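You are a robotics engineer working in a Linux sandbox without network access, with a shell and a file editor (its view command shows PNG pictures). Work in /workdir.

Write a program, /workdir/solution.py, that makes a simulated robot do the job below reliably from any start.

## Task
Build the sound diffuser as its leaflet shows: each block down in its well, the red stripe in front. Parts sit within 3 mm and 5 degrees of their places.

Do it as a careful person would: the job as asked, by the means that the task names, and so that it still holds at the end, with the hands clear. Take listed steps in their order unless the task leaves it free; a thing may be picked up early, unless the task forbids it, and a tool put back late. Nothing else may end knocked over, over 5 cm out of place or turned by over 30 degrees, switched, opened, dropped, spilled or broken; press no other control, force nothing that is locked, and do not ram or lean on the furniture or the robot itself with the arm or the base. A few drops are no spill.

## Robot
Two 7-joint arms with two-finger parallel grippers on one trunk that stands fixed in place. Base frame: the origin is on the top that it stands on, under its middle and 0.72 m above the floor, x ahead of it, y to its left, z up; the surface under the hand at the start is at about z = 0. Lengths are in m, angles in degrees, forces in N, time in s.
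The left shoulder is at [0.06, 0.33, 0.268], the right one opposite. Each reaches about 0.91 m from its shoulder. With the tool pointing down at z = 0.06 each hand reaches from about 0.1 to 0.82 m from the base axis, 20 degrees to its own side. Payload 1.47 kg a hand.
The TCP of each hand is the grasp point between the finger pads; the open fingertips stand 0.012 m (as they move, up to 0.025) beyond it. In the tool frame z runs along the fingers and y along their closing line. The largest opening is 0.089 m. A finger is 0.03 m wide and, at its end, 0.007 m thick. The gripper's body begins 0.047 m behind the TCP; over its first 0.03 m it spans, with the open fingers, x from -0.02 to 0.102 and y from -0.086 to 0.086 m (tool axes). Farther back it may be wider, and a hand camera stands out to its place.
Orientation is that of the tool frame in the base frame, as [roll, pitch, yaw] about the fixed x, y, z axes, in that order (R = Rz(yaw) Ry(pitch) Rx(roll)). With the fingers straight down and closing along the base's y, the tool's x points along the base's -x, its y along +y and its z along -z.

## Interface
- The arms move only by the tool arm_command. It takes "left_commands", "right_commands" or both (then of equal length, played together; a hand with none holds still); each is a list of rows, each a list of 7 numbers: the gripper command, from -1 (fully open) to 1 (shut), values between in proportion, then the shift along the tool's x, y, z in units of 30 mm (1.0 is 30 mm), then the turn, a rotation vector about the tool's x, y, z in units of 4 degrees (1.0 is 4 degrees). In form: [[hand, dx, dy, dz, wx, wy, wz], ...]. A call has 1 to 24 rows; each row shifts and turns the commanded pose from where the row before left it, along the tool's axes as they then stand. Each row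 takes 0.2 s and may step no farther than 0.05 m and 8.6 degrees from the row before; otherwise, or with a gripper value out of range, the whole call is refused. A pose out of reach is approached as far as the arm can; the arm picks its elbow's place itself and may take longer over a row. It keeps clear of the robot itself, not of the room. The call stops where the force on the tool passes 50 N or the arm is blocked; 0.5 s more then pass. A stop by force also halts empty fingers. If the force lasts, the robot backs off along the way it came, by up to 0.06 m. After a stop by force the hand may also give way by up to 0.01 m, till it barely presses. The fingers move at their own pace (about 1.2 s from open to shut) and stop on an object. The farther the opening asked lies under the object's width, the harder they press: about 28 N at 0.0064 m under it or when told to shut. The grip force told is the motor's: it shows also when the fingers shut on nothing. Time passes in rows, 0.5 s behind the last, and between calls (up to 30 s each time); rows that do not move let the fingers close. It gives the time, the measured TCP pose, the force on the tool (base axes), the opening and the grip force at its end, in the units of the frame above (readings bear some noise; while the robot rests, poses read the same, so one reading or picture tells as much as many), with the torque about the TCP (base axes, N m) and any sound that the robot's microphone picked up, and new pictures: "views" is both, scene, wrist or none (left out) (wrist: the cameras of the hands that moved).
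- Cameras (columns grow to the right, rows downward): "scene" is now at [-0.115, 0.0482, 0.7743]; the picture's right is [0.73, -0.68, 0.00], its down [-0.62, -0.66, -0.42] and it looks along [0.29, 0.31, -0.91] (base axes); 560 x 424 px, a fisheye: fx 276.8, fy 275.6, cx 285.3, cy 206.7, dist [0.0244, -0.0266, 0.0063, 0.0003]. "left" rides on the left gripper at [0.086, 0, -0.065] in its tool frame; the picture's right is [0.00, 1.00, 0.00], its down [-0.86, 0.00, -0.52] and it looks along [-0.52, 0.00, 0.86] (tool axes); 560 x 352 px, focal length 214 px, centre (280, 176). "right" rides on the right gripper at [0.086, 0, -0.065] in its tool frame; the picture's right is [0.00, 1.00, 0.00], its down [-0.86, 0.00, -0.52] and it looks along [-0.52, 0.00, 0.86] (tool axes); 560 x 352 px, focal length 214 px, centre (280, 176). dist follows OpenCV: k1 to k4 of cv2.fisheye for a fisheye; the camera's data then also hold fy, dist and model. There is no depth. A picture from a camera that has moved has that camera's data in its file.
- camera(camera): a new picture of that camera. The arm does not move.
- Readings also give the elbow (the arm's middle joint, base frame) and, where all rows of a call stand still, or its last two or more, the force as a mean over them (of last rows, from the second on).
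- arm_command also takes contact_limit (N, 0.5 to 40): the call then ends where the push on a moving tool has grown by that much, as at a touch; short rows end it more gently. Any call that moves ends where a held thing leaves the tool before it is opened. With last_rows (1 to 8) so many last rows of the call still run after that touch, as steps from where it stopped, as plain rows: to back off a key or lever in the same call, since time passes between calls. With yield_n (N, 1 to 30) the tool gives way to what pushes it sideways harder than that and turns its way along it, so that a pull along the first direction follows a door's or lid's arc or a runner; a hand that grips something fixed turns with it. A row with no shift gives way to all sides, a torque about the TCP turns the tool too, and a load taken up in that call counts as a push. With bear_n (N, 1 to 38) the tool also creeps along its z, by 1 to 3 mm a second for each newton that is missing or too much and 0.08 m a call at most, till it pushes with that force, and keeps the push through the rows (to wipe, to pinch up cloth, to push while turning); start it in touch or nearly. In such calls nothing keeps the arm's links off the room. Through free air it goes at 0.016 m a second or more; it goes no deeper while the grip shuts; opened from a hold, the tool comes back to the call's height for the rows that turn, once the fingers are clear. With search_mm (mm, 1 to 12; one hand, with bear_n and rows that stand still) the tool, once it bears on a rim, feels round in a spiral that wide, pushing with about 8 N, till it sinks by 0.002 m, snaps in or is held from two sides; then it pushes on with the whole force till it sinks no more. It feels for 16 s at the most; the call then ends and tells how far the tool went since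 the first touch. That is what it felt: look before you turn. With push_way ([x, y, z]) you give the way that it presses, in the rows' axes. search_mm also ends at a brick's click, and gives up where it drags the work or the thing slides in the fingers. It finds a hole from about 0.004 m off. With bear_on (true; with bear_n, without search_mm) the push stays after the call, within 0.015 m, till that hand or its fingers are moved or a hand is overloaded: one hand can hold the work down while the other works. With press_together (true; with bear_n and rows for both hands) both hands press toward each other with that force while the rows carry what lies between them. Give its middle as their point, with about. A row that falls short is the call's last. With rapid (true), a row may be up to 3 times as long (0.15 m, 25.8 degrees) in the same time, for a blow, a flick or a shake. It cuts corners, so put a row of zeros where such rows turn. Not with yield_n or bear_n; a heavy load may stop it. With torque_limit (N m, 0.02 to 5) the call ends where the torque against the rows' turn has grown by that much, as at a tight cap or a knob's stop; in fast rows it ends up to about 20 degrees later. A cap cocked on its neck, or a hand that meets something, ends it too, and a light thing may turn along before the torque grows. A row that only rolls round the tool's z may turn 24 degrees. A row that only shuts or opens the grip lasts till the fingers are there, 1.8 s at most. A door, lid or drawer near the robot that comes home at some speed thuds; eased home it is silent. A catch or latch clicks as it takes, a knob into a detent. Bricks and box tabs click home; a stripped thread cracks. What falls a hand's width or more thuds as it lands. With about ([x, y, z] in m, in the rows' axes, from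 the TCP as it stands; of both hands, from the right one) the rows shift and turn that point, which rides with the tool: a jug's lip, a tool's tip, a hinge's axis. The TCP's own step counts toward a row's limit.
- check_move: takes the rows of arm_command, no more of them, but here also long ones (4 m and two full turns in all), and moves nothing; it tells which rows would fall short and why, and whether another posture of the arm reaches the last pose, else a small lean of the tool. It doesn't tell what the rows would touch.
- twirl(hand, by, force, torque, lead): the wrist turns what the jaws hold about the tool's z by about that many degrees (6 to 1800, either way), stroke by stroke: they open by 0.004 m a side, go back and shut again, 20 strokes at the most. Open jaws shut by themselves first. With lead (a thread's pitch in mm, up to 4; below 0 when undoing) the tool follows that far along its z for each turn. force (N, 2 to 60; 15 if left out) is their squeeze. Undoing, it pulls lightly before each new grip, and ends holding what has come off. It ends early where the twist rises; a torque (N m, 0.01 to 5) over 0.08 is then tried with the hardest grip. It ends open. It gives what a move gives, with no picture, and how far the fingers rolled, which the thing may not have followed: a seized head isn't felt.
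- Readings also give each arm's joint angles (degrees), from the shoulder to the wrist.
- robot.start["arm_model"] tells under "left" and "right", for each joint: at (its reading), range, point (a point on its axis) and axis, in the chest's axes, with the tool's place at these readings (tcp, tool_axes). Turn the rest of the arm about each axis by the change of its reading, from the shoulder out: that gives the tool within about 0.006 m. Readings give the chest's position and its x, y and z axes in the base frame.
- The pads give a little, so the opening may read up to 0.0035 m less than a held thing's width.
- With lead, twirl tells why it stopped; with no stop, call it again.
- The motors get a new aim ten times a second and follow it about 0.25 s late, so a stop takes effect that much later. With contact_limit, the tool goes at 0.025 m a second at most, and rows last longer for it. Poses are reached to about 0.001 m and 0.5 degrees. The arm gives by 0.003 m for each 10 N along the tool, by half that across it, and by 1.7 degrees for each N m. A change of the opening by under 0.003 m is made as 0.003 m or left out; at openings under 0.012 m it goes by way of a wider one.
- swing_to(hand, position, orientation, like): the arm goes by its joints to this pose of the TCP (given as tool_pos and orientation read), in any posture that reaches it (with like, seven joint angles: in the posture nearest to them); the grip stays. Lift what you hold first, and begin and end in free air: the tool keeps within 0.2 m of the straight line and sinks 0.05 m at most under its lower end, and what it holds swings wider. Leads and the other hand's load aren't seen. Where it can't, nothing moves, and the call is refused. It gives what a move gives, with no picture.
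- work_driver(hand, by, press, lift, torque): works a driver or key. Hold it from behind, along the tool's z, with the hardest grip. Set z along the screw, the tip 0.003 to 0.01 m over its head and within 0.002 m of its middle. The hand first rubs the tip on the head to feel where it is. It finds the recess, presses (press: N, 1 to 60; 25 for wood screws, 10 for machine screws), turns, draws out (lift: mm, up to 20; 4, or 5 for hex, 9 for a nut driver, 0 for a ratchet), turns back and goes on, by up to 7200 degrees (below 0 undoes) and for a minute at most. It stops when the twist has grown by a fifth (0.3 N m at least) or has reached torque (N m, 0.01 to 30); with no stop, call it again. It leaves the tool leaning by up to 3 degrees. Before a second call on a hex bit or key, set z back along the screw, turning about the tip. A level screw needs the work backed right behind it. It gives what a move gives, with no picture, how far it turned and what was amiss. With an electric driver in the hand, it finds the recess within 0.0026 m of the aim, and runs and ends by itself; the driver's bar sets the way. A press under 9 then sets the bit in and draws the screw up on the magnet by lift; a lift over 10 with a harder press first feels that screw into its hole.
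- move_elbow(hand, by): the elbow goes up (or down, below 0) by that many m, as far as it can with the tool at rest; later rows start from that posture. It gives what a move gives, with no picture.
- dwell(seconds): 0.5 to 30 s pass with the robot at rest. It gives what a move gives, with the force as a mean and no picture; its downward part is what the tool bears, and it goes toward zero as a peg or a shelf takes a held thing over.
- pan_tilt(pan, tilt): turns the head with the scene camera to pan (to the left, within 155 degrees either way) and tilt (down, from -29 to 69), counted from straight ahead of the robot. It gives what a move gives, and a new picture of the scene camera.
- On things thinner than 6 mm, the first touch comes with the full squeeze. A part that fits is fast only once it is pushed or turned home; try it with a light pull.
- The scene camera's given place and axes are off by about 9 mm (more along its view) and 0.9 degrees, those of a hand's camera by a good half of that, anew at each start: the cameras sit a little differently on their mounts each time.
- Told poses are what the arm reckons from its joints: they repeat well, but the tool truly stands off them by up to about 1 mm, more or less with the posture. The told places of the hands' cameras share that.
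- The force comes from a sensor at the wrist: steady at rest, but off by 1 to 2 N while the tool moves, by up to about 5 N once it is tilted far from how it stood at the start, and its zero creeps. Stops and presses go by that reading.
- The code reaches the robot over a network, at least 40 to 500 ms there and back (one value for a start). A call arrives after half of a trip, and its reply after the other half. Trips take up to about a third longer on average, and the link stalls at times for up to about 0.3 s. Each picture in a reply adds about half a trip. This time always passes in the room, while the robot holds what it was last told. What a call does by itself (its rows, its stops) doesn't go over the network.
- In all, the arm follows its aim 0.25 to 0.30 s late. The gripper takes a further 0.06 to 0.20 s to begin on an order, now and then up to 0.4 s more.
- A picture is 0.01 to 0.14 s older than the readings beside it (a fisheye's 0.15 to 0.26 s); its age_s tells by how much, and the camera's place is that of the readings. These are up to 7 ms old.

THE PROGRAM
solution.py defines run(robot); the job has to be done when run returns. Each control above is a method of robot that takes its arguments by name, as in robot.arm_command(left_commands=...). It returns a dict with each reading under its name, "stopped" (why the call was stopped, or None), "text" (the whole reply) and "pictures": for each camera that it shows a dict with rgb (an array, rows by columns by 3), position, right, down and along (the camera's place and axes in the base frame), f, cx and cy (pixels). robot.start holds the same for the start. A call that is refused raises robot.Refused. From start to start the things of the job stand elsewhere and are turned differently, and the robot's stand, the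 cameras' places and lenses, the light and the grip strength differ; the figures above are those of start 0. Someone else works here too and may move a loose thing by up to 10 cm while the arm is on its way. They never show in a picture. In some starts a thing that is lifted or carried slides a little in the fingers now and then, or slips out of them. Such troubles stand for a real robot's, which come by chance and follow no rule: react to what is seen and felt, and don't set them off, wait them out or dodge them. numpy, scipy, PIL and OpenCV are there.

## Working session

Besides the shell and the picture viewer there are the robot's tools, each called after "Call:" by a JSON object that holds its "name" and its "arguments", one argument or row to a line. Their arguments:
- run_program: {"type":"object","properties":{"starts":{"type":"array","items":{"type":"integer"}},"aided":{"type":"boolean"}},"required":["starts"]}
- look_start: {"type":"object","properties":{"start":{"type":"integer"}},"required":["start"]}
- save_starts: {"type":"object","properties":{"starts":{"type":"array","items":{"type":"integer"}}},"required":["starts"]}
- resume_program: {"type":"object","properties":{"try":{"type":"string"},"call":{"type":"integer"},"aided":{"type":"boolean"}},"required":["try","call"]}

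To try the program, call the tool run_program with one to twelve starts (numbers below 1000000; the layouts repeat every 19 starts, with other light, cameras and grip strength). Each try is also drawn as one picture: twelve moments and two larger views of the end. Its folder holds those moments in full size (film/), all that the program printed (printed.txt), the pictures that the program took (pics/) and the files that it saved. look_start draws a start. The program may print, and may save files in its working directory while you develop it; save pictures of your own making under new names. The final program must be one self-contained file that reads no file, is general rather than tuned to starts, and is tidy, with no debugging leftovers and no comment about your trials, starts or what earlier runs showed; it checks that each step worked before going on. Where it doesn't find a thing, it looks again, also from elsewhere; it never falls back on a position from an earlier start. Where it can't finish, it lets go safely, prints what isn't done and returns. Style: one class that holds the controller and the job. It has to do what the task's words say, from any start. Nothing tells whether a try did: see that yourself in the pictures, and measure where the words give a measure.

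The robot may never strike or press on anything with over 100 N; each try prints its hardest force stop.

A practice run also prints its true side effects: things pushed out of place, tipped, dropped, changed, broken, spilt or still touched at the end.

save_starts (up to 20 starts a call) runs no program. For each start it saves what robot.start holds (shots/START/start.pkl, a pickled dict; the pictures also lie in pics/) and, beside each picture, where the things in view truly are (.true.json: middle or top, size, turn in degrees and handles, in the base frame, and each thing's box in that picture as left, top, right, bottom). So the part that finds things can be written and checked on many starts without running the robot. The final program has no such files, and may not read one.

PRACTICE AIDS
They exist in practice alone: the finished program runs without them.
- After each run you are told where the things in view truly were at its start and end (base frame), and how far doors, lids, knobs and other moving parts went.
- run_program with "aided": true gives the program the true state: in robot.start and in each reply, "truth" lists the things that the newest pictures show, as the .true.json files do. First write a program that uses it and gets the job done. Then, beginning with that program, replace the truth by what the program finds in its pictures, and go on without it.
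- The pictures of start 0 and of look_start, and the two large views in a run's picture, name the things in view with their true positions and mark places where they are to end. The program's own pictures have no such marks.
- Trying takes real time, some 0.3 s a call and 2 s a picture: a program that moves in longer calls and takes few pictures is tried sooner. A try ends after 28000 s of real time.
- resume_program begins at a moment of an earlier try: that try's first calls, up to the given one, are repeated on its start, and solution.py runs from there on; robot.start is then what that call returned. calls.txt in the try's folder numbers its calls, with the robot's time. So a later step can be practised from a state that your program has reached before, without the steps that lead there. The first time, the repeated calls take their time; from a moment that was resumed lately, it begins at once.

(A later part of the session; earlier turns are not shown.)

```bash
cd /workdir; cat src/p1_head.py src/p2_init.py src/p3_see.py
```

```text
"""Build the sound diffuser: read the leaflet's plan, then seat the blocks, lowest colour first.

One arm does the job with its hand camera. Board, leaflet and blocks are kept as boxes that are
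fitted to the edges in the pictures, and every move is checked against those boxes.
Poses are 4 x 4 matrices in the base frame; lengths are in m and angles in radians.
"""
import contextlib
import functools
import itertools
from types import SimpleNamespace as Record

import cv2
import numpy as np
from numpy.linalg import inv, norm
from scipy import ndimage
from scipy.spatial.transform import Rotation

# Pixel classes. The block colours stand in the order of the leaflet's steps.
UNKNOWN, TABLE, DARK, RED, WHITE, YELLOW, BROWN, TEAL = range(8)
BOARD = "dark or red"
NAMES = {WHITE: "white", YELLOW: "yellow", BROWN: "brown", TEAL: "teal"}
HEIGHTS = {WHITE: 0.030, YELLOW: 0.052, BROWN: 0.074, TEAL: 0.096}
WIDTH = 0.040
BEVEL = 0.0005                  # how far a block's outline lies inside its sharp box

# The board's frame: origin on the table under its middle, x to the right, y away from the stripe.
BOARD_HALF, RIM, FLOOR = 0.1, 0.038, 0.026
PITCH, WELL_HALF, WALL_TOP = 0.044, 0.0205, 0.037
STRIPE_HALF, STRIPE_Y = 0.07, (-0.099, -0.091)
WELLS = list(itertools.product(range(4), repeat=2))         # (column, row), row 0 at the stripe

# The leaflet's frame: origin under the middle of its lower edge, x to the right, y to its back.
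SHEET_WIDTH, SHEET_HEIGHT, SHEET_FOOT, SHEET_LEAN = 0.42, 0.297, 0.005, np.radians(30)
PLAN_MIDDLE, PLAN_HALF = np.array([0.1255, 0.057]), 0.046    # the view from above, on the sheet

HANDS = ("left", "right")
BOARD_SCORE = 0.28              # the least match that counts as a sighting of the board
FULL_OPENING = 0.089
SURVEY_HEIGHT = 0.31            # the fingertips pass over the leaflets at this height
MAX_STRETCH = 0.638             # from the shoulder to the wrist
MAX_ROLL = np.radians(160)      # beyond this the arm swings its elbow out to spare the last joint
MAX_TWIST, TIGHT_TWIST = np.radians([20, 7])        # of the upper arm: anywhere, and near the leaflet
LEG = 6                         # poses of a journey between two checks of that twist
SLIM_GAP, LEAST_GAP, AMPLE_GAP, TIGHT_GAP = 0.0005, 0.0028, 0.012, 0.03
OPENINGS = (0.064, 0.050)
GRIP_DEPTHS = {WHITE: (0.0145, 0.011), YELLOW: (0.028, 0.018, 0.014), BROWN: (0.028, 0.018, 0.014),
               TEAL: (0.028, 0.018, 0.014)}
TILTS = [0] + [side * tilt for tilt in (7, 14, 22, 30, 40, 50, 60, 75, 90) for side in (-1, 1)]      # in degrees
MAX_LEAN, INSERTION_LEAN = np.radians([62, 20])
RIGHTING_TILT = np.radians(-50)  # a hold by which any lying block can be stood up
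TOUCH, PUSH = 5.0, 7.0          # N: what counts as a touch, and the push that seats a block
SEATED_WITHIN = 0.0025
MAX_SLIDE = 0.027               # how far a block can slide in the fingers and still be held
OVERRUN = 0.075                 # how far the hand goes on beyond a block that has slipped out
MAX_STEPS, MAX_TROUBLES = 160, 12
LEVEL = 0.012                   # the layers of the grid in which blocks are sought
POINTS_PER_EDGE = 8             # points on one edge err together
SQUARE = np.array([[-1, -1], [1, -1], [1, 1], [-1, 1]])
UP = np.array([0.0, 0.0, 1.0])
DOWNWARD = np.diag([1.0, -1.0, -1.0, 1.0])
TABLE_TOP = Record(pose=np.column_stack([np.eye(4, 3), [0, 0, -1, 1]]), half=np.array([2.0, 2.0, 1.0]))

# How far a fit may shift and turn a thing, along and about x, y and z.
ON_TABLE = np.array([0.02, 0.02, 1e-6, 1e-6, 1e-6, 0.5])
UP_AND_DOWN = np.array([0.0003, 0.0003, 0.01, 0.003, 0.003, 0.003])
ANY_WAY = np.array([0.02, 0.02, 0.02, 0.5, 0.5, 0.5])
IN_HAND = np.array([0.001, 0.001, 0.003, 0.005, 0.02, 0.005])
ON_MOUNT = np.array([0.005, 0.005, 0.008, 0.012, 0.012, 0.012])


class Trouble(Exception):
    """A step did not work out; the scene has to be looked at anew."""


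def make_pose(position=(0, 0, 0), rotvec=(0, 0, 0)):
    pose = np.eye(4)
    pose[:3, :3] = Rotation.from_rotvec(np.array(rotvec, float)).as_matrix()
    pose[:3, 3] = position
    return pose


def shifted(pose, shift):
    return make_pose(shift) @ pose


def apply(pose, points):
    return np.asarray(points) @ pose[:3, :3].T + pose[:3, 3]


def unit(vectors):
    return vectors / np.maximum(norm(vectors, axis=-1, keepdims=True), 1e-12)


def wrap(angle):
    return (angle + np.pi) % (2 * np.pi) - np.pi


def yaw_of(pose):
    return np.arctan2(pose[1, 0], pose[0, 0])


def lean_of(tool):
    """The angle between the fingers and straight down."""
    return np.arccos(np.clip(-tool[2, 2], -1, 1))


def rotvec_of(pose):
    return Rotation.from_matrix(pose[:3, :3]).as_rotvec()


def difference(first, second):
    """Distance and angle between two poses."""
    step = inv(first) @ second
    return norm(step[:3, 3]), norm(rotvec_of(step))


def make_box(pose, half):
    return Record(pose=pose, half=np.array(half, float))


def make_block(colour, pose, top=0):
    """A block with its well, if it is seated, its hitches in the hand and its moves on the table.

    top is 1 if its z axis points to the end that stood uppermost, -1 if to the other one, else 0.
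    """
    half = np.array([WIDTH, WIDTH, HEIGHTS[colour]]) / 2
    return Record(pose=pose, half=half, colour=colour, top=top, well=None, hitches=0, moves=0)


def height_span(box):
    reach = np.abs(box.pose[2, :3]) @ box.half
    return box.pose[2, 3] - reach, box.pose[2, 3] + reach


def is_on_table(block):
    """Whether the block rests on the table with one of its faces."""
    return abs(height_span(block)[0]) < 0.001 and np.abs(block.pose[2, :3]).max() > 0.9999


def stack(boxes):
    return np.array([box.pose for box in boxes]), np.array([box.half for box in boxes])


def box_gaps(poses, halves, boxes):
    """Gap from each given box to each of boxes along the best separating axis; below 0 they overlap."""
    others, other_halves = stack(boxes)
    turn = np.einsum("nji,mjk->nmik", poses[:, :3, :3], others[:, :3, :3])
    offset = np.einsum("nji,nmj->nmi", poses[:, :3, :3], others[None, :, :3, 3] - poses[:, None, :3, 3])
    own, theirs = np.broadcast_to(np.eye(3), turn.shape), turn.swapaxes(2, 3)
    crossed = np.cross(own[:, :, :, None], theirs[:, :, None]).reshape(*turn.shape[:2], 9, 3)
    axes = unit(np.concatenate([own, theirs, crossed + 1e-9 * UP], axis=2))
    gaps = (np.abs(axes @ offset[..., None]) - np.abs(axes) @ halves[:, None, :, None]
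            - np.abs(axes @ turn) @ other_halves[None, :, :, None])
    return gaps[..., 0].max(axis=2)


def point_gaps(points, boxes):
    """Distance from each point to each box."""
    poses, halves = stack(boxes)
    local = np.einsum("mji,nmj->nmi", poses[:, :3, :3], points[:, None] - poses[None, :, :3, 3])
    return norm(np.maximum(np.abs(local) - halves, 0), axis=2)


def first_hit(origin, rays, boxes, grow=0.0):
    """Where each ray first enters one of the boxes, in units of its own length; inf if nowhere."""
    if not boxes:
        return np.full(len(rays), np.inf)
    poses, halves = stack(boxes)
    start = np.einsum("mji,mj->mi", poses[:, :3, :3], origin - poses[:, :3, 3])[:, None]
    slope = 1 / (rays @ poses[:, :3, :3] + 1e-12)
    middle, spread = -start * slope, (halves[:, None] + grow) * np.abs(slope)
    enter, leave = (middle - spread).max(axis=2), (middle + spread).min(axis=2)
    return np.where((enter < leave) & (enter > 0), enter, np.inf).min(axis=0)


def fingertip_reach(opening):
    """How far the fingertips stand beyond the TCP: the fingers swing on 55 mm links."""
    return np.sqrt(0.055 ** 2 - (opening / 2 - 0.009) ** 2) - 0.030


def hold_pose(block, depth, tilt):
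    """The tool's pose in a block's frame when the fingertips reach that deep over its end, tilted."""
    return (make_pose([0, 0, block.half[2] - depth], [0, tilt, 0]) @ DOWNWARD
            @ make_pose([0, 0, -fingertip_reach(WIDTH)]))


def hand_shape(opening):
    """The gripper as boxes in the tool frame: fingers, knuckles, body, wrist and, last, the camera."""
    tip, pad = fingertip_reach(opening), opening / 2
    spans = []
    for side in (-1, 1):
        for thickness, front, back in ((0.010, 0.0, 0.012), (0.017, 0.012, 0.034), (0.036, 0.034, 0.07)):
            spans.append([(-0.016, 0.016), sorted((side * pad, side * (pad + thickness))), (tip - back, tip - front)])
    knuckles = max(pad + 0.04, 0.055)
    spans += [[(-0.02, 0.02), (-knuckles, knuckles), (-0.08, -0.045)],
              [(-0.04, 0.04), (-0.06, 0.06), (-0.15, -0.075)],
              [(-0.05, 0.05), (-0.05, 0.05), (-0.3, -0.15)],
              [(0.03, 0.105), (-0.028, 0.028), (-0.15, -0.046)]]
    return [make_box(make_pose(span.mean(axis=1)), np.ptp(span, axis=1) / 2) for span in np.array(spans)]


def on_sheet(points):
    """Points on the leaflet's sheet (right, up) in the leaflet's frame."""
    right, up = np.moveaxis(np.asarray(points, float), -1, 0)
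    return np.stack([right, up * np.sin(SHEET_LEAN), SHEET_FOOT + up * np.cos(SHEET_LEAN)], axis=-1)


def well_middle(well):
    return (np.array(well) - 1.5) * PITCH


def edge_samples(start, end, inward, count):
    """Rows of (point, direction, way to the inner side) along an edge, leaving out its ends."""
    start, end = np.array(start, float), np.array(end, float)
    points = start + np.linspace(0.12, 0.88, count)[:, None] * (end - start)
    return np.hstack([points, np.tile([*unit(end - start), *inward], (count, 1))])


def block_outline(half, eye, count=8, inner=False):
    """The outline of a block as seen from eye, in the block's frame; with inner, all edges in sight."""
    edges = []
    for along, first, second in ((0, 1, 2), (1, 0, 2), (2, 0, 1)):
        for signs in SQUARE:
            if np.sum(signs * eye[[first, second]] > half[[first, second]]) in (1, 1 + inner):
                middle, reach = np.zeros(3), np.eye(3)[along] * half
                middle[[first, second]] = signs * (half[[first, second]] - BEVEL)
                edges.append(edge_samples(middle - reach, middle + reach, unit(-middle), count))
    return np.vstack(edges) if edges else np.zeros((0, 9))


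def board_outline(eye):
    """The board's outer edge and the edges of its shaded well walls as seen from eye, dark side in."""
    outer, walls = [], [np.zeros((0, 9))]
    for first, second in zip(SQUARE, np.roll(SQUARE, -1, axis=0)):
        outward = np.append((first + second) / 2, 0)
        facing = eye @ outward - BOARD_HALF
        if not -0.005 < facing < 0.02:
            outer.append(edge_samples([*first * BOARD_HALF, RIM], [*second * BOARD_HALF, RIM],
                                      -UP if facing > 0 else -outward, 24))
        for well in WELLS:
            middle = well_middle(well)
            slant = (WELL_HALF + (middle - eye[:2]) @ outward[:2]) / (eye[2] - RIM)
            if slant > 0.2:
                ends = middle + first * WELL_HALF, middle + second * WELL_HALF
                walls.append(edge_samples([*ends[0], WALL_TOP], [*ends[1], WALL_TOP], -UP, 4))
                foot = edge_samples([*ends[0], FLOOR], [*ends[1], FLOOR], UP, 4)
                at_rim = foot[:, :2] + (eye[:2] - foot[:, :2]) * (RIM - FLOOR) / (eye[2] - FLOOR)
                walls.append(foot[np.abs(at_rim - middle).max(axis=1) < WELL_HALF - 0.001])
    return np.vstack(outer), np.vstack(walls)


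def polygon_outline(corners, count):
    """The edges of a flat polygon, inner side in."""
    middle = np.mean(corners, axis=0)
    return np.vstack([edge_samples(start, end, unit(middle - (start + end) / 2), count)
                      for start, end in zip(corners, np.roll(corners, -1, axis=0))])


def sample(image, pixels, interpolation=cv2.INTER_LINEAR):
    """The image's values at a two-dimensional array of (column, row) positions; 0 outside."""
    return cv2.remap(image, pixels.astype(np.float32), None, interpolation)


def chroma(rgb):
    """Logarithmic red-to-green ratio, green-to-blue ratio and brightness."""
    red, green, blue = np.moveaxis(np.log(rgb + 4), -1, 0)
    return np.stack([red - green, green - blue, green], axis=-1)


def colour_classes(tint):
    """Classes of chroma values that are given relative to the table."""
    warm, sunny, light = np.moveaxis(tint, -1, 0)
    return np.select(
        [warm < -0.15,
         (sunny > 0.25) & (sunny > 1.2 * warm),
         (warm > 0.4) & (sunny < 0.35 * warm),
         (warm > 0.17) & (light < 0.15) & (sunny > 0.25 * warm),
         (light > 0.42) | ((warm + sunny + 0.18 * np.maximum(light, 0) > 0.09) & (light > -1.0)),
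         light < -0.45],
        [TEAL, YELLOW, RED, BROWN, WHITE, DARK], TABLE).astype(np.uint8)


def robust_step(rows, errors, scale, offset, freedom):
    """One Gauss-Newton step for pixel errors, with outliers damped and the total offset held near 0."""
    step = np.zeros(len(freedom))
    for _ in range(3):
        weights = 1 / (1 + ((errors - rows @ step) / scale) ** 2) / scale ** 2 / POINTS_PER_EDGE
        step = np.linalg.solve((rows.T * weights) @ rows + np.diag(freedom ** -2.0),
                               (rows.T * weights) @ errors - offset / freedom ** 2)
    return step


def nudged(pose, step):
    """The pose shifted by step[:3] and turned about its own origin by step[3:], in base axes."""
    moved = make_pose(pose[:3, 3] + step[:3], step[3:])
    moved[:3, :3] = moved[:3, :3] @ pose[:3, :3]
    return moved




class DiffuserBuilder:
    """The controller and the job."""

    def __init__(self, robot):
        self.robot = robot
        self.reading = robot.start
        self.arms = robot.start["arm_model"]
        self.chest = np.array(robot.start["chest position"])
        self.hand = None
        self.grip = -1.0
        self.mount = np.eye(4)          # the hand camera's true pose in its told one
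        self.board = None
        self.leaflet = None
        self.plan = None                # well -> colour
        self.blocks = []                # all known blocks but the one in the hand
        self.held = None                # the block in the hand; its pose is in the tool frame
        self.set_out = None             # the tool's pose when the last rows began
        self.feet = {}                  # colour -> where the foot of the last lost block was
        self.spots = None               # places on the table where a block may be set down
        self.surveyed = False           # whether nothing has cast doubt on the last survey
        self.stations = 0               # how many further places have been looked from
        self.keep_away = []             # points that the held block is to be set down away from
        self.misses = []                # tool poses at which a grasp failed
        self.jams = []                  # wells that a block did not go into
        self.dead_ends = []             # a colour for each time that no block of it could be taken
        self.troubles = 0               # since the last block was seated
        self.notes = []  # DEV
        self.debug2 = []  # DEV

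    # ------------------------------------------------------------------ pictures

    def tool_pose(self, hand=None):
        hand = hand or self.hand
        turn = Rotation.from_euler("xyz", self.reading[hand + "_orientation"], degrees=True)
        return make_pose(self.reading[hand + "_tool_pos"], turn.as_rotvec())

    def new_view(self, hand=None):
        """The hand camera's picture in the last reading, with its pixels classed."""
        hand = hand or self.hand
        picture = self.reading["pictures"][hand]
        axes = Rotation.from_matrix(np.column_stack([picture["right"], picture["down"], picture["along"]]))
        rgb = np.asarray(picture["rgb"], np.float32)
        view = Record(told=make_pose(picture["position"], axes.as_rotvec()), f=picture["f"],
                      centre=np.array([picture["cx"], picture["cy"]]) - 0.5, tool=self.tool_pose(hand),
                      opening=self.reading[hand + "_opening"], rgb=rgb)
        self.class_pixels(view)
        return view

    def camera(self, view):
        return view.told @ self.mount

    def project(self, view, points):
        local = apply(inv(self.camera(view)), points)
        return view.centre + view.f * local[..., :2] / np.maximum(local[..., 2:], 1e-3)

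    def rays(self, view, pixels):
        flat = (pixels - view.centre) / view.f
        return np.concatenate([flat, np.ones_like(flat[..., :1])], axis=-1) @ self.camera(view)[:3, :3].T

    def covered(self, view, boxes, grow):
        """The mask of the pixels in which these boxes appear."""
        height, width = view.rgb.shape[:2]
        pixels = np.moveaxis(np.mgrid[1.5:height:4, 1.5:width:4][::-1], 0, -1)
        hits = first_hit(self.camera(view)[:3, 3], self.rays(view, pixels).reshape(-1, 3), boxes, grow)
        mask = np.isfinite(hits).reshape(pixels.shape[:2]).astype(np.uint8)
        return cv2.resize(mask, (width, height), interpolation=cv2.INTER_NEAREST) > 0

    def class_pixels(self, view):
        """Class the pixels by their colour against the grey table; hand and leaflet are left unknown."""
        own = [make_box(view.tool @ part.pose, part.half) for part in hand_shape(view.opening)[:-1]]
        carried = [] if self.held is None else [make_box(view.tool @ self.held.pose, self.held.half)]
        hand = self.covered(view, own + carried, 0.006)
        leaflet = self.covered(view, self.leaflet_boxes(), 0.006)
        tint = chroma(cv2.GaussianBlur(view.rgb, (0, 0), 0.8))
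        ground = ~hand & ~leaflet & (tint[..., 2] > np.log(45))
        if self.board is not None:
            around = make_box(self.board, [0.4, 0.3, 0.001])
            ground &= self.covered(view, [around], 0.0) & ~self.covered(view, [self.board_box()], 0.005)
        values = tint[ground][::5] if ground.sum() > 2000 else tint[~hand][::5]
        grey = np.zeros(2)
        for radius in (0.2, 0.12, 0.08, 0.05, 0.04, 0.04):
            distance = norm(values[:, :2] - grey, axis=1)
            near = values[distance <= max(radius, np.percentile(distance, 5))]
            grey = np.median(near[:, :2], axis=0)
        tint -= np.append(grey, np.percentile(near[:, 2], 60)).astype(np.float32)
        view.all_classes = colour_classes(tint)
        black = cv2.dilate((view.all_classes == DARK).astype(np.uint8), np.ones((9, 9))) > 0
        hand &= black | self.covered(view, own[-3:] + carried, 0.006)
        view.classes = np.where(hand | leaflet, UNKNOWN, view.all_classes).astype(np.uint8)
        view.clear = (~hand).astype(np.uint8)
        coloured = cv2.morphologyEx((view.all_classes >= WHITE).astype(np.uint8), cv2.MORPH_OPEN, np.ones((4, 4)))
        view.bare = view.clear & (1 - cv2.dilate(coloured, np.ones((5, 5))))
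        sharp = cv2.GaussianBlur(view.rgb, (0, 0), 0.5)
        view.maps = {DARK: -np.sqrt(sharp.mean(axis=2) / 64), RED: (sharp[..., 0] - sharp[..., 1]) / 128}
        view.maps.update({colour: (view.all_classes == colour).astype(np.float32) for colour in NAMES})
        view.maps[BOARD] = np.isin(view.all_classes, (DARK, RED)).astype(np.float32)
        view.contrast = np.dstack([view.maps[DARK], (sharp[..., :2] - sharp[..., 1:]) / 64])
        view.light = (sharp / 128) ** 1.6           # on this scale blur leaves an edge where it is

    def board_box(self):
        return make_box(shifted(self.board, UP * RIM / 2), [BOARD_HALF, BOARD_HALF, RIM / 2])

    def leaflet_boxes(self, grow=0.0):
        """The leaflet's sheet, with some thickness behind it, once it has been found."""
        if self.leaflet is None:
            return []
        sheet = make_pose(on_sheet([0, SHEET_HEIGHT / 2]), [-SHEET_LEAN, 0, 0]) @ make_pose([0, 0.003, 0])
        return [make_box(self.leaflet @ sheet, np.array([SHEET_WIDTH / 2, 0.003, SHEET_HEIGHT / 2]) + grow)]

    def in_sight(self, view, points, boxes, grow=0.0015):
        """Which points lie in the picture with none of these boxes before them."""
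        eye = self.camera(view)[:3, 3]
        pixels = self.project(view, points)
        inside = np.all((pixels > 4) & (pixels < np.array(view.rgb.shape[1::-1]) - 5), axis=1)
        return inside & (first_hit(eye, points - eye, boxes, grow) > 1)

    # ------------------------------------------------------------------ fitting shapes to edges

    def find_edges(self, view, pose, edges, kind, reach, hiders, usable):
        """Look across a thing's expected edges for the step into the class kind.

        Returns, for the edge points in sight: their place, the pixels gained per metre of their
        shift, the pixel error, and whether a step was found there.
        """
        points = apply(pose, edges[:, :3])
        pixels = self.project(view, points)
        keep = self.in_sight(view, points, hiders)
        if keep.any():
            keep &= sample(usable, pixels[None], cv2.INTER_NEAREST)[0] > 0
        if not keep.any():
            return Record(points=np.zeros((0, 3)), gain=np.zeros((0, 3)), error=np.zeros(0), found=np.zeros(0, bool))
        points, pixels, edges = points[keep], pixels[keep], edges[keep]
        slopes = np.stack([self.project(view, points + 1e-4 * axis) - pixels for axis in np.eye(3)], axis=2) / 1e-4
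        along = np.einsum("nij,nj->ni", slopes, edges[:, 3:6] @ pose[:3, :3].T)
        inward = np.einsum("nij,nj->ni", slopes, edges[:, 6:] @ pose[:3, :3].T)
        across = unit(along[:, ::-1] * [1, -1])
        across *= np.where(np.sum(across * inward, axis=1) < 0, -1, 1)[:, None]
        offsets = np.arange(-reach - 3, reach + 3.1, 0.5)
        lines = pixels[:, None] + offsets[None, :, None] * across[:, None]

        def profile(image):
            return sum(sample(image, lines + side * unit(along)[:, None]) for side in (-1, 0, 1)) / 3

        def slope(image):
            return ndimage.gaussian_filter1d(profile(image), 1.2, axis=1, order=1, mode="nearest")

        def peaks(score):
            return np.clip(np.argmax(score, axis=1), 1, len(offsets) - 2)

        if kind in (DARK, RED):
            score = slope(view.maps[kind])
            good = score > (0.03 if kind == RED else 0.008)
        elif kind is None:
            score = norm(slope(view.contrast), axis=2)
            good = (score > 0.012) & (score == ndimage.maximum_filter1d(score, 5, axis=1))
        else:
            step = ndimage.correlate1d(profile(view.maps[kind]), np.sign(np.arange(-6, 7)) / 6, axis=1, mode="nearest")
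            step = ndimage.maximum_filter1d(step, 5, axis=1)
            score = np.clip(step, 0, 0.6) * (norm(slope(view.contrast), axis=2) + 0.003)
            good = step > 0.45
        index = np.arange(len(points))
        best = peaks(score * np.exp(-0.5 * (offsets / reach) ** 2) * (np.abs(offsets) <= reach))
        found = ndimage.maximum_filter1d(good, 3, axis=1)[index, best]
        if kind not in (DARK, RED):
            score = norm(slope(view.light), axis=2)
            best = peaks(score * (np.abs(offsets - offsets[best, None]) <= 1.5))
        before, peak, after = (score[index, best + side] for side in (-1, 0, 1))
        fraction = np.clip((after - before) / np.maximum(2 * (2 * peak - before - after), 1e-9), -1, 1)
        return Record(points=points, gain=np.einsum("ni,nij->nj", across, slopes),
                      error=offsets[best] + 0.5 * fraction, found=found)

    @staticmethod
    def agreement(matches, tolerance=1.3):
        """The share of the edge points that lie on an edge of the picture, and their number."""
        hits = np.concatenate([match.found & (np.abs(match.error) < tolerance) for match in matches])
        return hits.sum() / max(len(hits), 1), len(hits)

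    @staticmethod
    def pose_rows(match, origin):
        """How the found edge points' pixels follow a shift and a turn about origin."""
        return np.hstack([match.gain, np.cross(match.points - origin, match.gain)])[match.found]

    def fit(self, pose, measure, freedom, reaches, axes=np.eye(3)):
        """Move a pose until the edges that measure(pose, reach) expects lie on those in the pictures."""
        basis, offset = np.kron(np.eye(2), axes), np.zeros(6)
        for reach in reaches:
            matches = measure(pose, reach)
            rows = np.vstack([self.pose_rows(match, pose[:3, 3]) for match in matches]) @ basis
            errors = np.concatenate([match.error[match.found] for match in matches])
            step = robust_step(rows, errors, max(0.6, reach / 4), offset, freedom)
            pose, offset = nudged(pose, basis @ step), offset + step
        return pose

    def hiders(self, view, but=None):
        """The known things that may hide others in a view."""
        boxes = [block for block in self.blocks if block is not but] + self.leaflet_boxes()
        if self.held is not None and self.held is not but:
            boxes.append(make_box(view.tool @ self.held.pose, self.held.half + 0.004))
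        return boxes

    def board_edges(self, view, pose, reach):
        """Matches for the board's stripe, outer edge and well walls; in a wide search, stripe and silhouette."""
        eye = apply(inv(pose), self.camera(view)[:3, 3])
        corners = np.column_stack([SQUARE[:, 0] * STRIPE_HALF, np.repeat(STRIPE_Y, 2), np.full(4, RIM)])
        stripe = polygon_outline(corners, 12)
        parts = [(stripe[np.abs(stripe[:, 3]) > 0.5], RED)]
        if reach > 5:
            middle, half = UP * 0.023, np.array([BOARD_HALF, BOARD_HALF, RIM - 0.023])
            parts.append((block_outline(half, eye - middle, 24) + np.pad(middle, (0, 6)), BOARD))
        else:
            parts += [(edges, DARK) for edges in board_outline(eye)]
        return [self.find_edges(view, pose, edges, kind, reach, self.hiders(view), view.bare) for edges, kind in parts]

    def block_edges(self, view, block, pose, reach):
        """Matches for a block's outline; of the held one, whose faces may gleam, for all edges in any colour."""
        held = block is self.held
        edges = block_outline(block.half, apply(inv(pose), self.camera(view)[:3, 3]), inner=held)
        board = make_box(shifted(self.board_box().pose, -0.002 * UP), self.board_box().half)
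        kind, usable = (None, view.all_classes) if held else (block.colour, view.classes)
        return self.find_edges(view, pose, edges, kind, reach, self.hiders(view, block) + [board], usable)

    def fit_block(self, block, pose, views, freedom, reaches, axes=np.eye(3)):
        """The block's fitted pose, the share of its outline that agrees, and the points in sight."""
        def measure(pose, reach):
            return [self.block_edges(view, block, pose, reach) for view in views]

        pose = self.fit(pose, measure, freedom, reaches, axes)
        return (pose, *self.agreement(measure(pose, 3)))

    def seated_edges(self, view, reach):
        return [self.block_edges(view, block, block.pose, reach) for block in self.blocks if block.well is not None]

    def move_board(self, pose):
        self.board = pose
        for block in self.blocks:
            if block.well is not None:
                block.pose = self.seat(block.well)

    def fit_board(self, guess, views, reaches):
        """Move the board, with the blocks in it, from this guess to where the views show it."""
        def measure(pose, reach):
            self.move_board(pose)
            return [match for view in views
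                    for match in self.board_edges(view, pose, reach) + self.seated_edges(view, reach)]

        self.move_board(self.fit(guess, measure, ON_TABLE, reaches))

    def calibrate(self, views):
        """Fit the camera's place on its mount together with the board's pose."""
        offset, freedom = np.zeros(12), np.concatenate([ON_TABLE, ON_MOUNT])
        for reach in (16, 12, 8, 6, 5, 4, 3, 3, 2, 2):
            rows, errors = [], []
            for view in views:
                camera = self.camera(view)
                for match in self.board_edges(view, self.board, reach):
                    of_camera = -self.pose_rows(match, camera[:3, 3]) @ np.kron(np.eye(2), camera[:3, :3])
                    rows.append(np.hstack([self.pose_rows(match, self.board[:3, 3]), of_camera]))
                    errors.append(match.error[match.found])
            offset[6:] = [*self.mount[:3, 3], *rotvec_of(self.mount)]
            step = robust_step(np.vstack(rows), np.concatenate(errors), max(0.6, reach / 4), offset, freedom)
            self.board = nudged(self.board, step[:6])
            self.mount = self.mount @ make_pose(step[6:9], step[9:])
```

```bash
cd /workdir; cat src/p4_find.py src/p5_arm.py
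```

```text
    # ------------------------------------------------------------------ finding the things

    def spot_board(self, views):
        """The best match for the board's dark square and red stripe in these views: its score and pose."""
        cell = 0.005
        grid = np.moveaxis(np.mgrid[0.0:0.95:cell, -0.9:0.9:cell, RIM:RIM + cell / 2:cell][..., 0], 0, -1)
        classes = np.array([sample(view.classes, self.project(view, grid), cv2.INTER_NEAREST) for view in views])
        seen = np.maximum(np.sum(classes != UNKNOWN, axis=0), 1).astype(np.float32)
        dark = (np.sum(classes == DARK, axis=0) - np.sum(classes == TABLE, axis=0)) / seen
        red = np.sum(classes == RED, axis=0) / seen
        offsets, guesses = np.moveaxis(np.mgrid[-34:35, -34:35, 0:1][..., 0], 0, -1) * cell, []
        for yaw in np.radians(np.arange(0, 360, 6)):
            x, y, _ = np.moveaxis(apply(make_pose(rotvec=-yaw * UP), offsets), -1, 0)
            edge = np.maximum(np.abs(x), np.abs(y)) - BOARD_HALF
            stripe = (np.abs(x) < STRIPE_HALF) & (np.abs(y - np.mean(STRIPE_Y)) < 0.005)
            rim, surround = (edge > -0.015) & (edge < 0) & ~stripe, (edge > 0.005) & (edge < 0.02)
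            frame = cv2.filter2D(dark, -1, rim / rim.sum() - surround / surround.sum())
            score = np.maximum(frame, 0) * np.sqrt(np.abs(cv2.filter2D(red, -1, stripe / stripe.sum())))
            guesses.append((score.max(), make_pose(grid.reshape(-1, 3)[score.argmax()] - RIM * UP, yaw * UP)))
        return max(guesses, key=lambda guess: guess[0])

    def board_shows(self, views):
        """Whether the board's outline, its stripe and the blocks in it lie in these views where they should."""
        stripe, outer, walls = zip(*(self.board_edges(view, self.board, 4) for view in views))
        seated = [match for view in views for match in self.seated_edges(view, 4)]
        outer_share, outer_count = self.agreement([*stripe, *outer, *seated], 1.5)
        wall_share, wall_count = self.agreement(walls, 1.5)
        self.debug = (outer_share, outer_count, wall_share, wall_count)  # DEV
        return outer_share > 0.55 and outer_count > 15 and (wall_share > 0.7 or wall_count < outer_count / 2)

    def leaflet_guesses(self, view):
        """Leaflet poses that would put the plan's frame on a dark quadrilateral of this view."""
        light = cv2.GaussianBlur(view.rgb.max(axis=2), (0, 0), 0.7)
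        share = light / (cv2.dilate(light, np.ones((15, 15))) + 1)
        eye, frame = self.camera(view)[:3, 3], on_sheet(PLAN_MIDDLE + PLAN_HALF * SQUARE)
        model = (frame - frame.mean(axis=0))[:, :2] @ [1, 1j]
        for limit in (0.5, 0.65):
            for contour in cv2.findContours((share < limit).astype(np.uint8), cv2.RETR_LIST, cv2.CHAIN_APPROX_SIMPLE)[0]:
                hull = cv2.convexHull(contour, clockwise=True)
                corners = cv2.approxPolyDP(hull, 0.04 * cv2.arcLength(hull, True), True)[:, 0]
                if len(corners) != 4 or cv2.contourArea(hull) < 400:
                    continue
                for first in range(4):
                    rays = self.rays(view, np.roll(corners, first, axis=0))
                    points = eye + rays * ((frame[:, 2] - eye[2]) / np.minimum(rays[:, 2], -1e-3))[:, None]
                    seen = (points - points.mean(axis=0))[:, :2] @ [1, 1j]
                    yaw = np.angle(seen @ model.conj())
                    if np.abs(seen - model * np.exp(1j * yaw)).max() < 0.012:
                        yield make_pose(points.mean(axis=0), yaw * UP) @ make_pose(-frame.mean(axis=0))

    def plan_edges(self, view, leaflet, reach):
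        outline = polygon_outline(on_sheet(PLAN_MIDDLE + PLAN_HALF * SQUARE), 12)
        return self.find_edges(view, leaflet, outline, DARK, reach, [], view.clear)

    def read_plan(self, view, leaflet):
        """The colour for each well as this view shows it on the leaflet; None if it is not plain."""
        def tints(patches):
            points = apply(leaflet, on_sheet(PLAN_MIDDLE + np.array(patches) * PLAN_HALF / BOARD_HALF))
            return chroma(sample(view.rgb, self.project(view, points)).mean(axis=1))

        share, count = self.agreement([self.plan_edges(view, leaflet, 3)])
        if share < 0.75 or count < 48:
            return None
        turns = [make_pose(rotvec=quarter * np.pi / 2 * UP)[:2, :2] for quarter in range(4)]
        stripe = np.column_stack([np.linspace(-0.8, 0.8, 15) * STRIPE_HALF, np.full(15, np.mean(STRIPE_Y))])
        redness = tints([stripe @ turn.T for turn in turns]) @ [1, -0.5, 0]
        front = turns[np.argmax(redness)]
        warm, sunny, light = tints([(well_middle(well) + 0.007 * SQUARE) @ front.T for well in WELLS]).T
        plan, margins = {}, [np.diff(np.sort(redness))[-1]]
        for colour, measure in ((TEAL, -warm), (BROWN, -light), (YELLOW, sunny)):
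            ranked = sorted((index for index in range(16) if WELLS[index] not in plan), key=lambda index: -measure[index])
            plan.update({WELLS[index]: colour for index in ranked[:4]})
            margins.append(measure[ranked[3]] - measure[ranked[4]])
        self.debug = (share, np.argmax(redness), np.round(margins, 2))  # DEV
        return {well: plan.get(well, WHITE) for well in WELLS} if min(margins) > 0.1 else None

    def spot_leaflet(self, views):
        """Find the leaflet by its plan and read that, or note that it has moved; returns whether it was found."""
        for view in views:
            for guess in self.leaflet_guesses(view):
                pose = self.fit(guess, lambda pose, reach: [self.plan_edges(view, pose, reach)], ON_TABLE, (5, 4, 3, 2))
                plan = self.read_plan(view, pose)
                if plan:
                    if self.leaflet is None or difference(self.leaflet, pose)[0] > 0.008:
                        self.note(f"LEAFLET {pose[:2, 3].round(3)}")  # DEV
                        self.leaflet, self.plan = pose, self.plan or plan
                    return True
        return False

    def block_guesses(self, grid, classes, colour):
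        """Poses, best first, at which a standing or lying block would fill what the views show in its colour."""
        votes = np.sum(classes == colour, axis=0)
        against = np.sum((classes != UNKNOWN) & (classes < WHITE), axis=0)
        filled = (np.maximum(votes - against, 0) / np.maximum(votes + against, 2.5)).astype(np.float32)
        cell = grid[0, 1, 0, 0] - grid[0, 0, 0, 0]
        offsets = np.moveaxis(np.mgrid[-15:16, -15:16, 0:1][..., 0], 0, -1) * cell
        on_board = point_gaps(grid[3].reshape(-1, 3), [self.board_box()]).reshape(grid.shape[1:3]) < 0.02
        guesses = []
        for tip, yaws in ((0, range(0, 90, 30)), (np.pi / 2, range(0, 180, 20))):
            for yaw in np.radians(yaws):
                block = make_block(colour, make_pose(rotvec=yaw * UP) @ make_pose(rotvec=[0, tip, 0]))
                gaps = point_gaps(offsets.reshape(-1, 3), [block]).reshape(offsets.shape[:2])
                inside, ring = gaps < 1e-6, (gaps > 0.006) & (gaps < 0.016)
                height = 2 * height_span(block)[1]
                levels = int(height / LEVEL + 0.3)
                for base in range(len(grid) - levels - 1):
                    column = filled[base:base + levels].mean(axis=0) - 0.5 * filled[base + levels + 1]
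                    score = cv2.filter2D(column, -1, inside / inside.sum() - ring / ring.sum())
                    score = score * on_board - 0.15 if base else score
                    for peak in zip(*np.nonzero((score > 0.2) & (score == cv2.dilate(score, np.ones((5, 5)))))):
                        middle = [*grid[0][peak][:2], base * LEVEL + height / 2]
                        guesses.append((score[peak], shifted(block.pose, middle)))
        return [pose for _, pose in sorted(guesses, key=lambda guess: -guess[0])]

    def best_block(self, colour, guesses, views):
        """The block, fitted from these guesses, whose outline agrees best; flat on the table is preferred."""
        standing = [guess for guess in guesses if guess[2, 2] > 0.9][:3]
        lying = [guess for guess in guesses if guess[2, 2] < 0.9][:4]
        tries = [(guess, ON_TABLE, 0.0) for guess in standing + lying if is_on_table(make_block(colour, guess))]
        tries += [(guess, ANY_WAY, 0.12) for guess in standing[:2] + lying[:3]]
        best = None
        for guess, freedom, penalty in tries:
            block = make_block(colour, guess)
            block.pose, share, count = self.fit_block(block, guess, views, freedom, (7, 5, 4, 3, 2))
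            block.share = share - penalty - 0.05 * (guess[2, 2] < 0.9)
            fits_in = box_gaps(*stack([block]), self.blocks + [TABLE_TOP]).min() > -0.006
            if fits_in and count > 30 and block.share > (best.share if best else 0.45):
                best = block
            if best and best.share > 0.82:
                break
        return best

    def spot_blocks(self, views):
        """Add the blocks that these views show to those that are known, up to four of a colour."""
        across = np.arange(-0.5, 0.5, 0.005)
        levels, x, y = np.meshgrid(np.arange(LEVEL / 2, 0.19, LEVEL), across, across, indexing="ij")
        grid = np.stack([x, y, levels], axis=-1) + self.board[:3, 3]
        classes = np.array([sample(view.classes, self.project(view, grid.reshape(-1, len(across), 3)), cv2.INTER_NEAREST)
                            for view in views]).reshape(len(views), *x.shape)
        found = []
        for colour in reversed(NAMES):
            guesses = self.block_guesses(grid, classes, colour) if self.count(colour) < 4 else []
            for _ in range(10):
                if self.blocks:
                    guesses = [guess for guess in guesses if point_gaps(guess[None, :3, 3], self.blocks).min() > 0.008]
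                if not guesses or self.count(colour) == 4:
                    break
                near = [norm(guess[:2, 3] - guesses[0][:2, 3]) < 0.025 for guess in guesses]
                group = list(itertools.compress(guesses, near))
                guesses = list(itertools.compress(guesses, np.logical_not(near)))
                block = self.best_block(colour, group, views)
                self.debug2.append((colour, group[0][:3,3].round(3), block and round(block.share,2)))  # DEV
                if block:
                    self.blocks.append(block)
                    found.append((block, group))
        for block, group in found:          # once more, now that it is known what hides what
            self.forget(block)
            again = self.best_block(block.colour, [block.pose] + group, views)
            if again and again.share > 0.55:
                again.top = self.top_of(again)
                self.blocks.append(again)

    def top_of(self, block):
        """Which end of a block stood uppermost. The ends look alike, but a block topples away from its foot."""
        axis = block.pose[:3, 2]
        if abs(axis[2]) > 0.7:
            return np.sign(axis[2])
        return np.sign(axis[:2] @ (block.pose[:2, 3] - self.feet.get(block.colour, block.pose[:2, 3])))

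    def lose(self, block, pose):
        """Forget a block that has left this pose, but for where its foot was or pointed."""
        self.feet[block.colour] = apply(pose, [0, 0, -0.2 * block.top])[:2]
        self.forget(block)

    def forget(self, block):
        self.blocks = [other for other in self.blocks if other is not block]

    def count(self, colour):
        return sum(block.colour == colour for block in self.blocks + [self.held] if block)

    def classes_in(self, box, views):
        """The classes that the views show at those points inside a box which nothing known hides."""
        points = apply(box.pose, np.mgrid[-1:2, -1:2, -1:2].reshape(3, -1).T * (box.half - 0.006))
        classes = []
        for view in views:
            seen = self.in_sight(view, points, self.hiders(view, box) + [self.board_box()], 0.003)
            classes.append(sample(view.classes, self.project(view, points)[None], cv2.INTER_NEAREST)[0][seen])
        classes = np.concatenate(classes)
        return classes[classes != UNKNOWN]

    def looks_gone(self, block, views):
        """Whether enough of a block's place is in sight and too little of that has its colour; wells are shady."""
        classes = self.classes_in(block, views)
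        return len(classes) >= 8 and np.mean(classes == block.colour) < (0.35 if block.well is None else 0.1)

    # ------------------------------------------------------------------ the arm and what it may hit

    def shoulder(self, hand=None):
        return np.add(self.arms[hand or self.hand]["point"][1], self.chest)

    def to_polar(self, pose):
        """A tool pose about the shoulder: radius, azimuth, height, the camera's heading and two leans."""
        offset = pose[:2, 3] - self.shoulder()[:2]
        azimuth = np.arctan2(offset[1], offset[0])
        local = make_pose(rotvec=-azimuth * UP) @ pose
        lean = unit(np.cross(local[:3, 2], UP)) * lean_of(pose)
        return np.array([norm(offset), azimuth, pose[2, 3], yaw_of(make_pose(rotvec=-lean) @ local), *lean[:2]])

    def from_polar(self, polar):
        radius, azimuth, height, heading, *lean = polar
        return (make_pose([*self.shoulder()[:2], 0], azimuth * UP) @ make_pose([radius, 0, height], [*lean, 0])
                @ make_pose(rotvec=heading * UP) @ DOWNWARD)

    def arm_chain(self, angles):
        """The tool's poses and the joints' points and axes for rows of joint angles."""
        arm = self.arms[self.hand]
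        frames, points, axes = np.tile(make_pose(self.chest), (len(angles), 1, 1)), [], []
        for point, axis, turns in zip(arm["point"], unit(np.array(arm["axis"])), (angles - np.radians(arm["at"])).T):
            points.append(frames[:, :3] @ [*point, 1])
            axes.append(frames[:, :3, :3] @ axis)
            frames[:, :3, :3] = frames[:, :3, :3] @ Rotation.from_rotvec(np.outer(turns, axis)).as_matrix()
            frames[:, :3, 3] = points[-1] - frames[:, :3, :3] @ point
        tool = make_pose(arm["tcp"], Rotation.from_matrix(np.transpose(arm["tool_axes"])).as_rotvec())
        return frames @ tool, np.stack(points, axis=1), np.stack(axes, axis=1)

    def postures(self, poses):
        """Joint angles with the elbow on top for these tool poses, and which of them truly get there."""
        arm, poses = self.arms[self.hand], np.array(poses)
        low, high = np.radians(np.transpose(arm["range"]) + [[3], [-3]])
        angles = np.tile(np.radians([0, 0, 0, 100, 0, 80, 0]), (len(poses), 1))
        angles[:, [0, 6]] = np.array([self.to_polar(pose)[[1, 3]] for pose in poses]) * [1, -1] * arm["axis"][0][2]
        for _ in range(20):
            tools, points, axes = self.arm_chain(angles)
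            turns = Rotation.from_matrix(poses[:, :3, :3] @ tools[:, :3, :3].swapaxes(1, 2)).as_rotvec()
            errors = np.hstack([poses[:, :3, 3] - tools[:, :3, 3], 0.3 * turns])
            if np.abs(errors).max() < 2e-4:
                break
            slopes = np.dstack([np.cross(axes, tools[:, None, :3, 3] - points), 0.3 * axes])
            slopes[:, 2] = 0
            steps = np.linalg.solve(slopes @ slopes.swapaxes(1, 2) + 2e-4 * np.eye(7), slopes @ errors[..., None])
            angles = np.clip(angles + np.clip(steps[..., 0], -0.4, 0.4), low, high)
        stretch = norm(points[:, 5] - points[:, 1], axis=1)
        return angles, (norm(errors, axis=1) < 0.002) & (stretch < MAX_STRETCH)

    def arm_gaps(self, angles):
        """The gap between the arm's links and the leaflet for each row of joint angles."""
        if self.leaflet is None:
            return np.full(len(angles), np.inf)
        _, points, axes = self.arm_chain(angles)
        shoulder, upper_arm = points[:, 1], axes[:, 2] * np.sign(self.arms[self.hand]["axis"][0][2])
        links = [(shoulder - 0.06 * axes[:, 1], 0.16 * upper_arm, 0.0615),
                 (shoulder + 0.1 * upper_arm, 0.2 * upper_arm, 0.057),
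                 (points[:, 3], points[:, 5] - points[:, 3], 0.07)]
        return np.min([point_gaps(start + share * length, self.leaflet_boxes())[:, 0] - radius
                       for start, length, radius in links for share in np.linspace(0, 1, 11)], axis=0)

    def arm_can(self, poses):
        """Whether the arm reaches all these tool poses, its links clear of the leaflet, and can stay at the last."""
        angles, reached = self.postures(poses)
        return reached.all() and abs(angles[-1, 6]) < MAX_ROLL and self.arm_gaps(angles).min() > 0

    def fixtures(self):
        """The boxes that the hand has to keep off, apart from the blocks."""
        boxes = [TABLE_TOP] + self.leaflet_boxes(0.006)
        for turn in (0, np.pi / 4):
            boxes.append(make_box(make_pose([*self.shoulder()[:2], 0.16], turn * UP), [0.056, 0.056, 0.16]))
        return boxes + ([] if self.board is None else [self.board_box()])

    @staticmethod
    def clearance(tools, parts, obstacles):
        """The least gap to the obstacles of these parts (boxes in the tool frame) at these tool poses."""
        tools = np.array(tools)
        poses, halves = stack(parts)
        poses, halves = (tools[:, None] @ poses).reshape(-1, 4, 4), np.tile(halves, (len(tools), 1))
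        near = point_gaps(poses[:, :3, 3], obstacles) < norm(halves, axis=1)[:, None] + AMPLE_GAP
        if not near.any():
            return AMPLE_GAP
        rows = near.any(axis=1)
        return min(AMPLE_GAP, box_gaps(poses[rows], halves[rows], list(itertools.compress(obstacles, near.any(axis=0)))).min())

    def hand_parts(self):
        return hand_shape(self.reading[self.hand + "_opening"]) + ([] if self.held is None else [self.held])

    def skyline(self):
        """The height above which a hand meets no block, wherever they stand, and no leaflet not yet found."""
        unseen = on_sheet([0, SHEET_HEIGHT])[2] if self.leaflet is None else HEIGHTS[TEAL]
        return max([unseen] + [height_span(block)[1] for block in self.blocks])

    def rise(self, tool, parts, margin):
        """How far the tool has to go up till all these parts are above the skyline."""
        lowest = min(height_span(make_box(tool @ part.pose, part.half))[0] for part in parts)
        return max(0.0, self.skyline() + margin - lowest)

    def route(self, goal):
        """Tool poses up from here, round the shoulder and down to goal, as low as is safe; None if none is."""
        def lifted(pose):
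            return shifted(pose, UP * self.rise(pose, parts, 0.015))

        here, parts = self.tool_pose(), self.hand_parts()
        ends = np.array([self.to_polar(lifted(pose)) for pose in (here, goal)])
        detours = [[]]
        for height, radius in itertools.product((0.0, 0.25, SURVEY_HEIGHT + 0.05), (np.inf, 0.55)):
            detours.append([[np.clip(end[0], 0.3, radius), end[1], max(end[2], height), *end[3:]] for end in ends])
        for detour in detours:
            corners, poses = np.array([ends[0], *detour, ends[1]]), []
            for first, second in zip(corners, corners[1:]):
                change = np.abs(second - first)
                length = norm([change[0], change[1] * max(first[0], second[0]), change[2]])
                count = int(np.ceil(max(length / 0.042, (change[1] + change[3] + norm(change[4:])) / 0.14)))
                poses += [lifted(self.from_polar(polar)) for polar in np.linspace(first, second, count + 1)[1:]]
            checked = poses[1:] + [goal]
            if self.clearance(checked, parts, self.fixtures()) > LEAST_GAP and self.arm_can(checked):
                rising = [lifted(here)] * 2 if difference(here, lifted(here))[0] > 0.004 else []
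                return rising + poses + [goal]
        return None

    # ------------------------------------------------------------------ moving

    def rows_through(self, poses, longest=0.045):
        """Rows that take the tool from where it stands through these poses."""
        rows, last = [], self.tool_pose()
        for pose in poses:
            distance, angle = difference(last, pose)
            count = max(1, int(np.ceil(max(distance / longest, angle / 0.145))))
            shift, turn = pose[:3, 3] - last[:3, 3], rotvec_of(inv(last) @ pose)
            for index in range(count):
                axes = (last @ make_pose(rotvec=turn * index / count))[:3, :3]
                rows.append([self.grip, *(shift @ axes / count / 0.03), *(np.degrees(turn) / count / 4)])
            last = pose
        return rows

    def still_rows(self, count):
        return [[self.grip, 0, 0, 0, 0, 0, 0]] * count

    def send(self, rows, picture=False, **options):
        """Play rows, in as many calls as they need; returns why they were stopped, if they were."""
        self.set_out = self.tool_pose()
        for first in range(0, len(rows), 24):
            commands = {self.hand + "_commands": np.array(rows[first:first + 24], float).tolist()}
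            views = "wrist" if picture and first + 24 >= len(rows) else "none"
            self.reading = self.robot.arm_command(**commands, views=views, **options)
            if self.reading["stopped"]:
                break
        return self.reading["stopped"]

    def move(self, poses, picture=False):
        """Go through these poses; returns the view at the end if a picture is asked for."""
        for way in (poses, poses[-1:]):
            stopped = self.send(self.rows_through(way) + self.still_rows(2 if picture else 0), picture)
            if stopped:
                raise Trouble(stopped)
            if difference(self.tool_pose(), poses[-1])[0] < 0.005:
                return self.new_view() if picture else None
        raise Trouble("the arm fell short of its goal")

    def in_reach(self, poses):
        """Whether the robot itself finds that it can go through these poses."""
        rows = np.array(self.rows_through(poses)[:24], float).tolist()
        return "every row is in reach" in self.robot.check_move(**{self.hand + "_commands": rows})["text"]

    def joint_angles(self):
        return np.radians(self.reading[self.hand + "_joint angles"])

    def swing(self, goal):
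        """Go by the joints to this pose with the elbow on top, as much higher as the hand sinks on the way."""
        for _ in range(3):
            here, parts = self.tool_pose(), self.hand_parts()
            (upright,), (reached,) = self.postures([goal])
            way = self.arm_chain(np.linspace(self.joint_angles(), upright, 13))[0]
            way = make_pose((here - way[0])[:3, 3]) @ way
            rise = max(self.rise(pose, parts, 0.008) for pose in way)
            if reached and rise:
                self.move([shifted(here, UP * (rise + 0.006))])
                goal = shifted(goal, UP * (rise + 0.006))
            elif reached and self.clearance(way, parts, self.fixtures()) > LEAST_GAP:
                orientation = Rotation.from_matrix(goal[:3, :3]).as_euler("xyz", degrees=True).tolist()
                before = self.reading[self.hand + "_joint angles"], self.reading["time_s"]  # DEV
                self.reading = self.robot.swing_to(hand=self.hand, position=goal[:3, 3].tolist(),
                                                   orientation=orientation, like=np.degrees(upright).tolist())
                self.note(f"swing {np.round(before[0]).astype(int)} {np.round(self.reading[self.hand + '_joint angles']).astype(int)} {self.reading['time_s'] - before[1]:.1f} s {self.reading['stopped']}")  # DEV
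                if self.reading["stopped"]:
                    raise Trouble(self.reading["stopped"])
                return
        self.note(f"NO SWING {reached} {rise}")  # DEV

    def travel(self, goal, picture=False):
        """Go to a pose in short legs. The elbow drifts sideways and down, so it is put back on top between them."""
        poses = self.route(goal)
        if poses is None:
            raise Trouble("no free way to the next pose")
        legs = [poses[first:first + LEG] for first in range(0, len(poses), LEG)]
        tight = [self.arm_gaps(self.postures(leg)[0]).min() < TIGHT_GAP for leg in legs]
        if tight[-1]:
            legs, tight = legs + [[goal]], tight + [True]
        for leg, near_leaflet in zip(legs, tight):
            if abs(self.joint_angles()[2]) > (TIGHT_TWIST if near_leaflet else MAX_TWIST):
                with contextlib.suppress(self.robot.Refused):
                    self.swing(self.tool_pose())
            view = self.move(leg, picture and leg is legs[-1])
        return view

    def set_opening(self, opening):
        self.grip = 1 - 2 * opening / FULL_OPENING
        self.send(self.still_rows(1))
```

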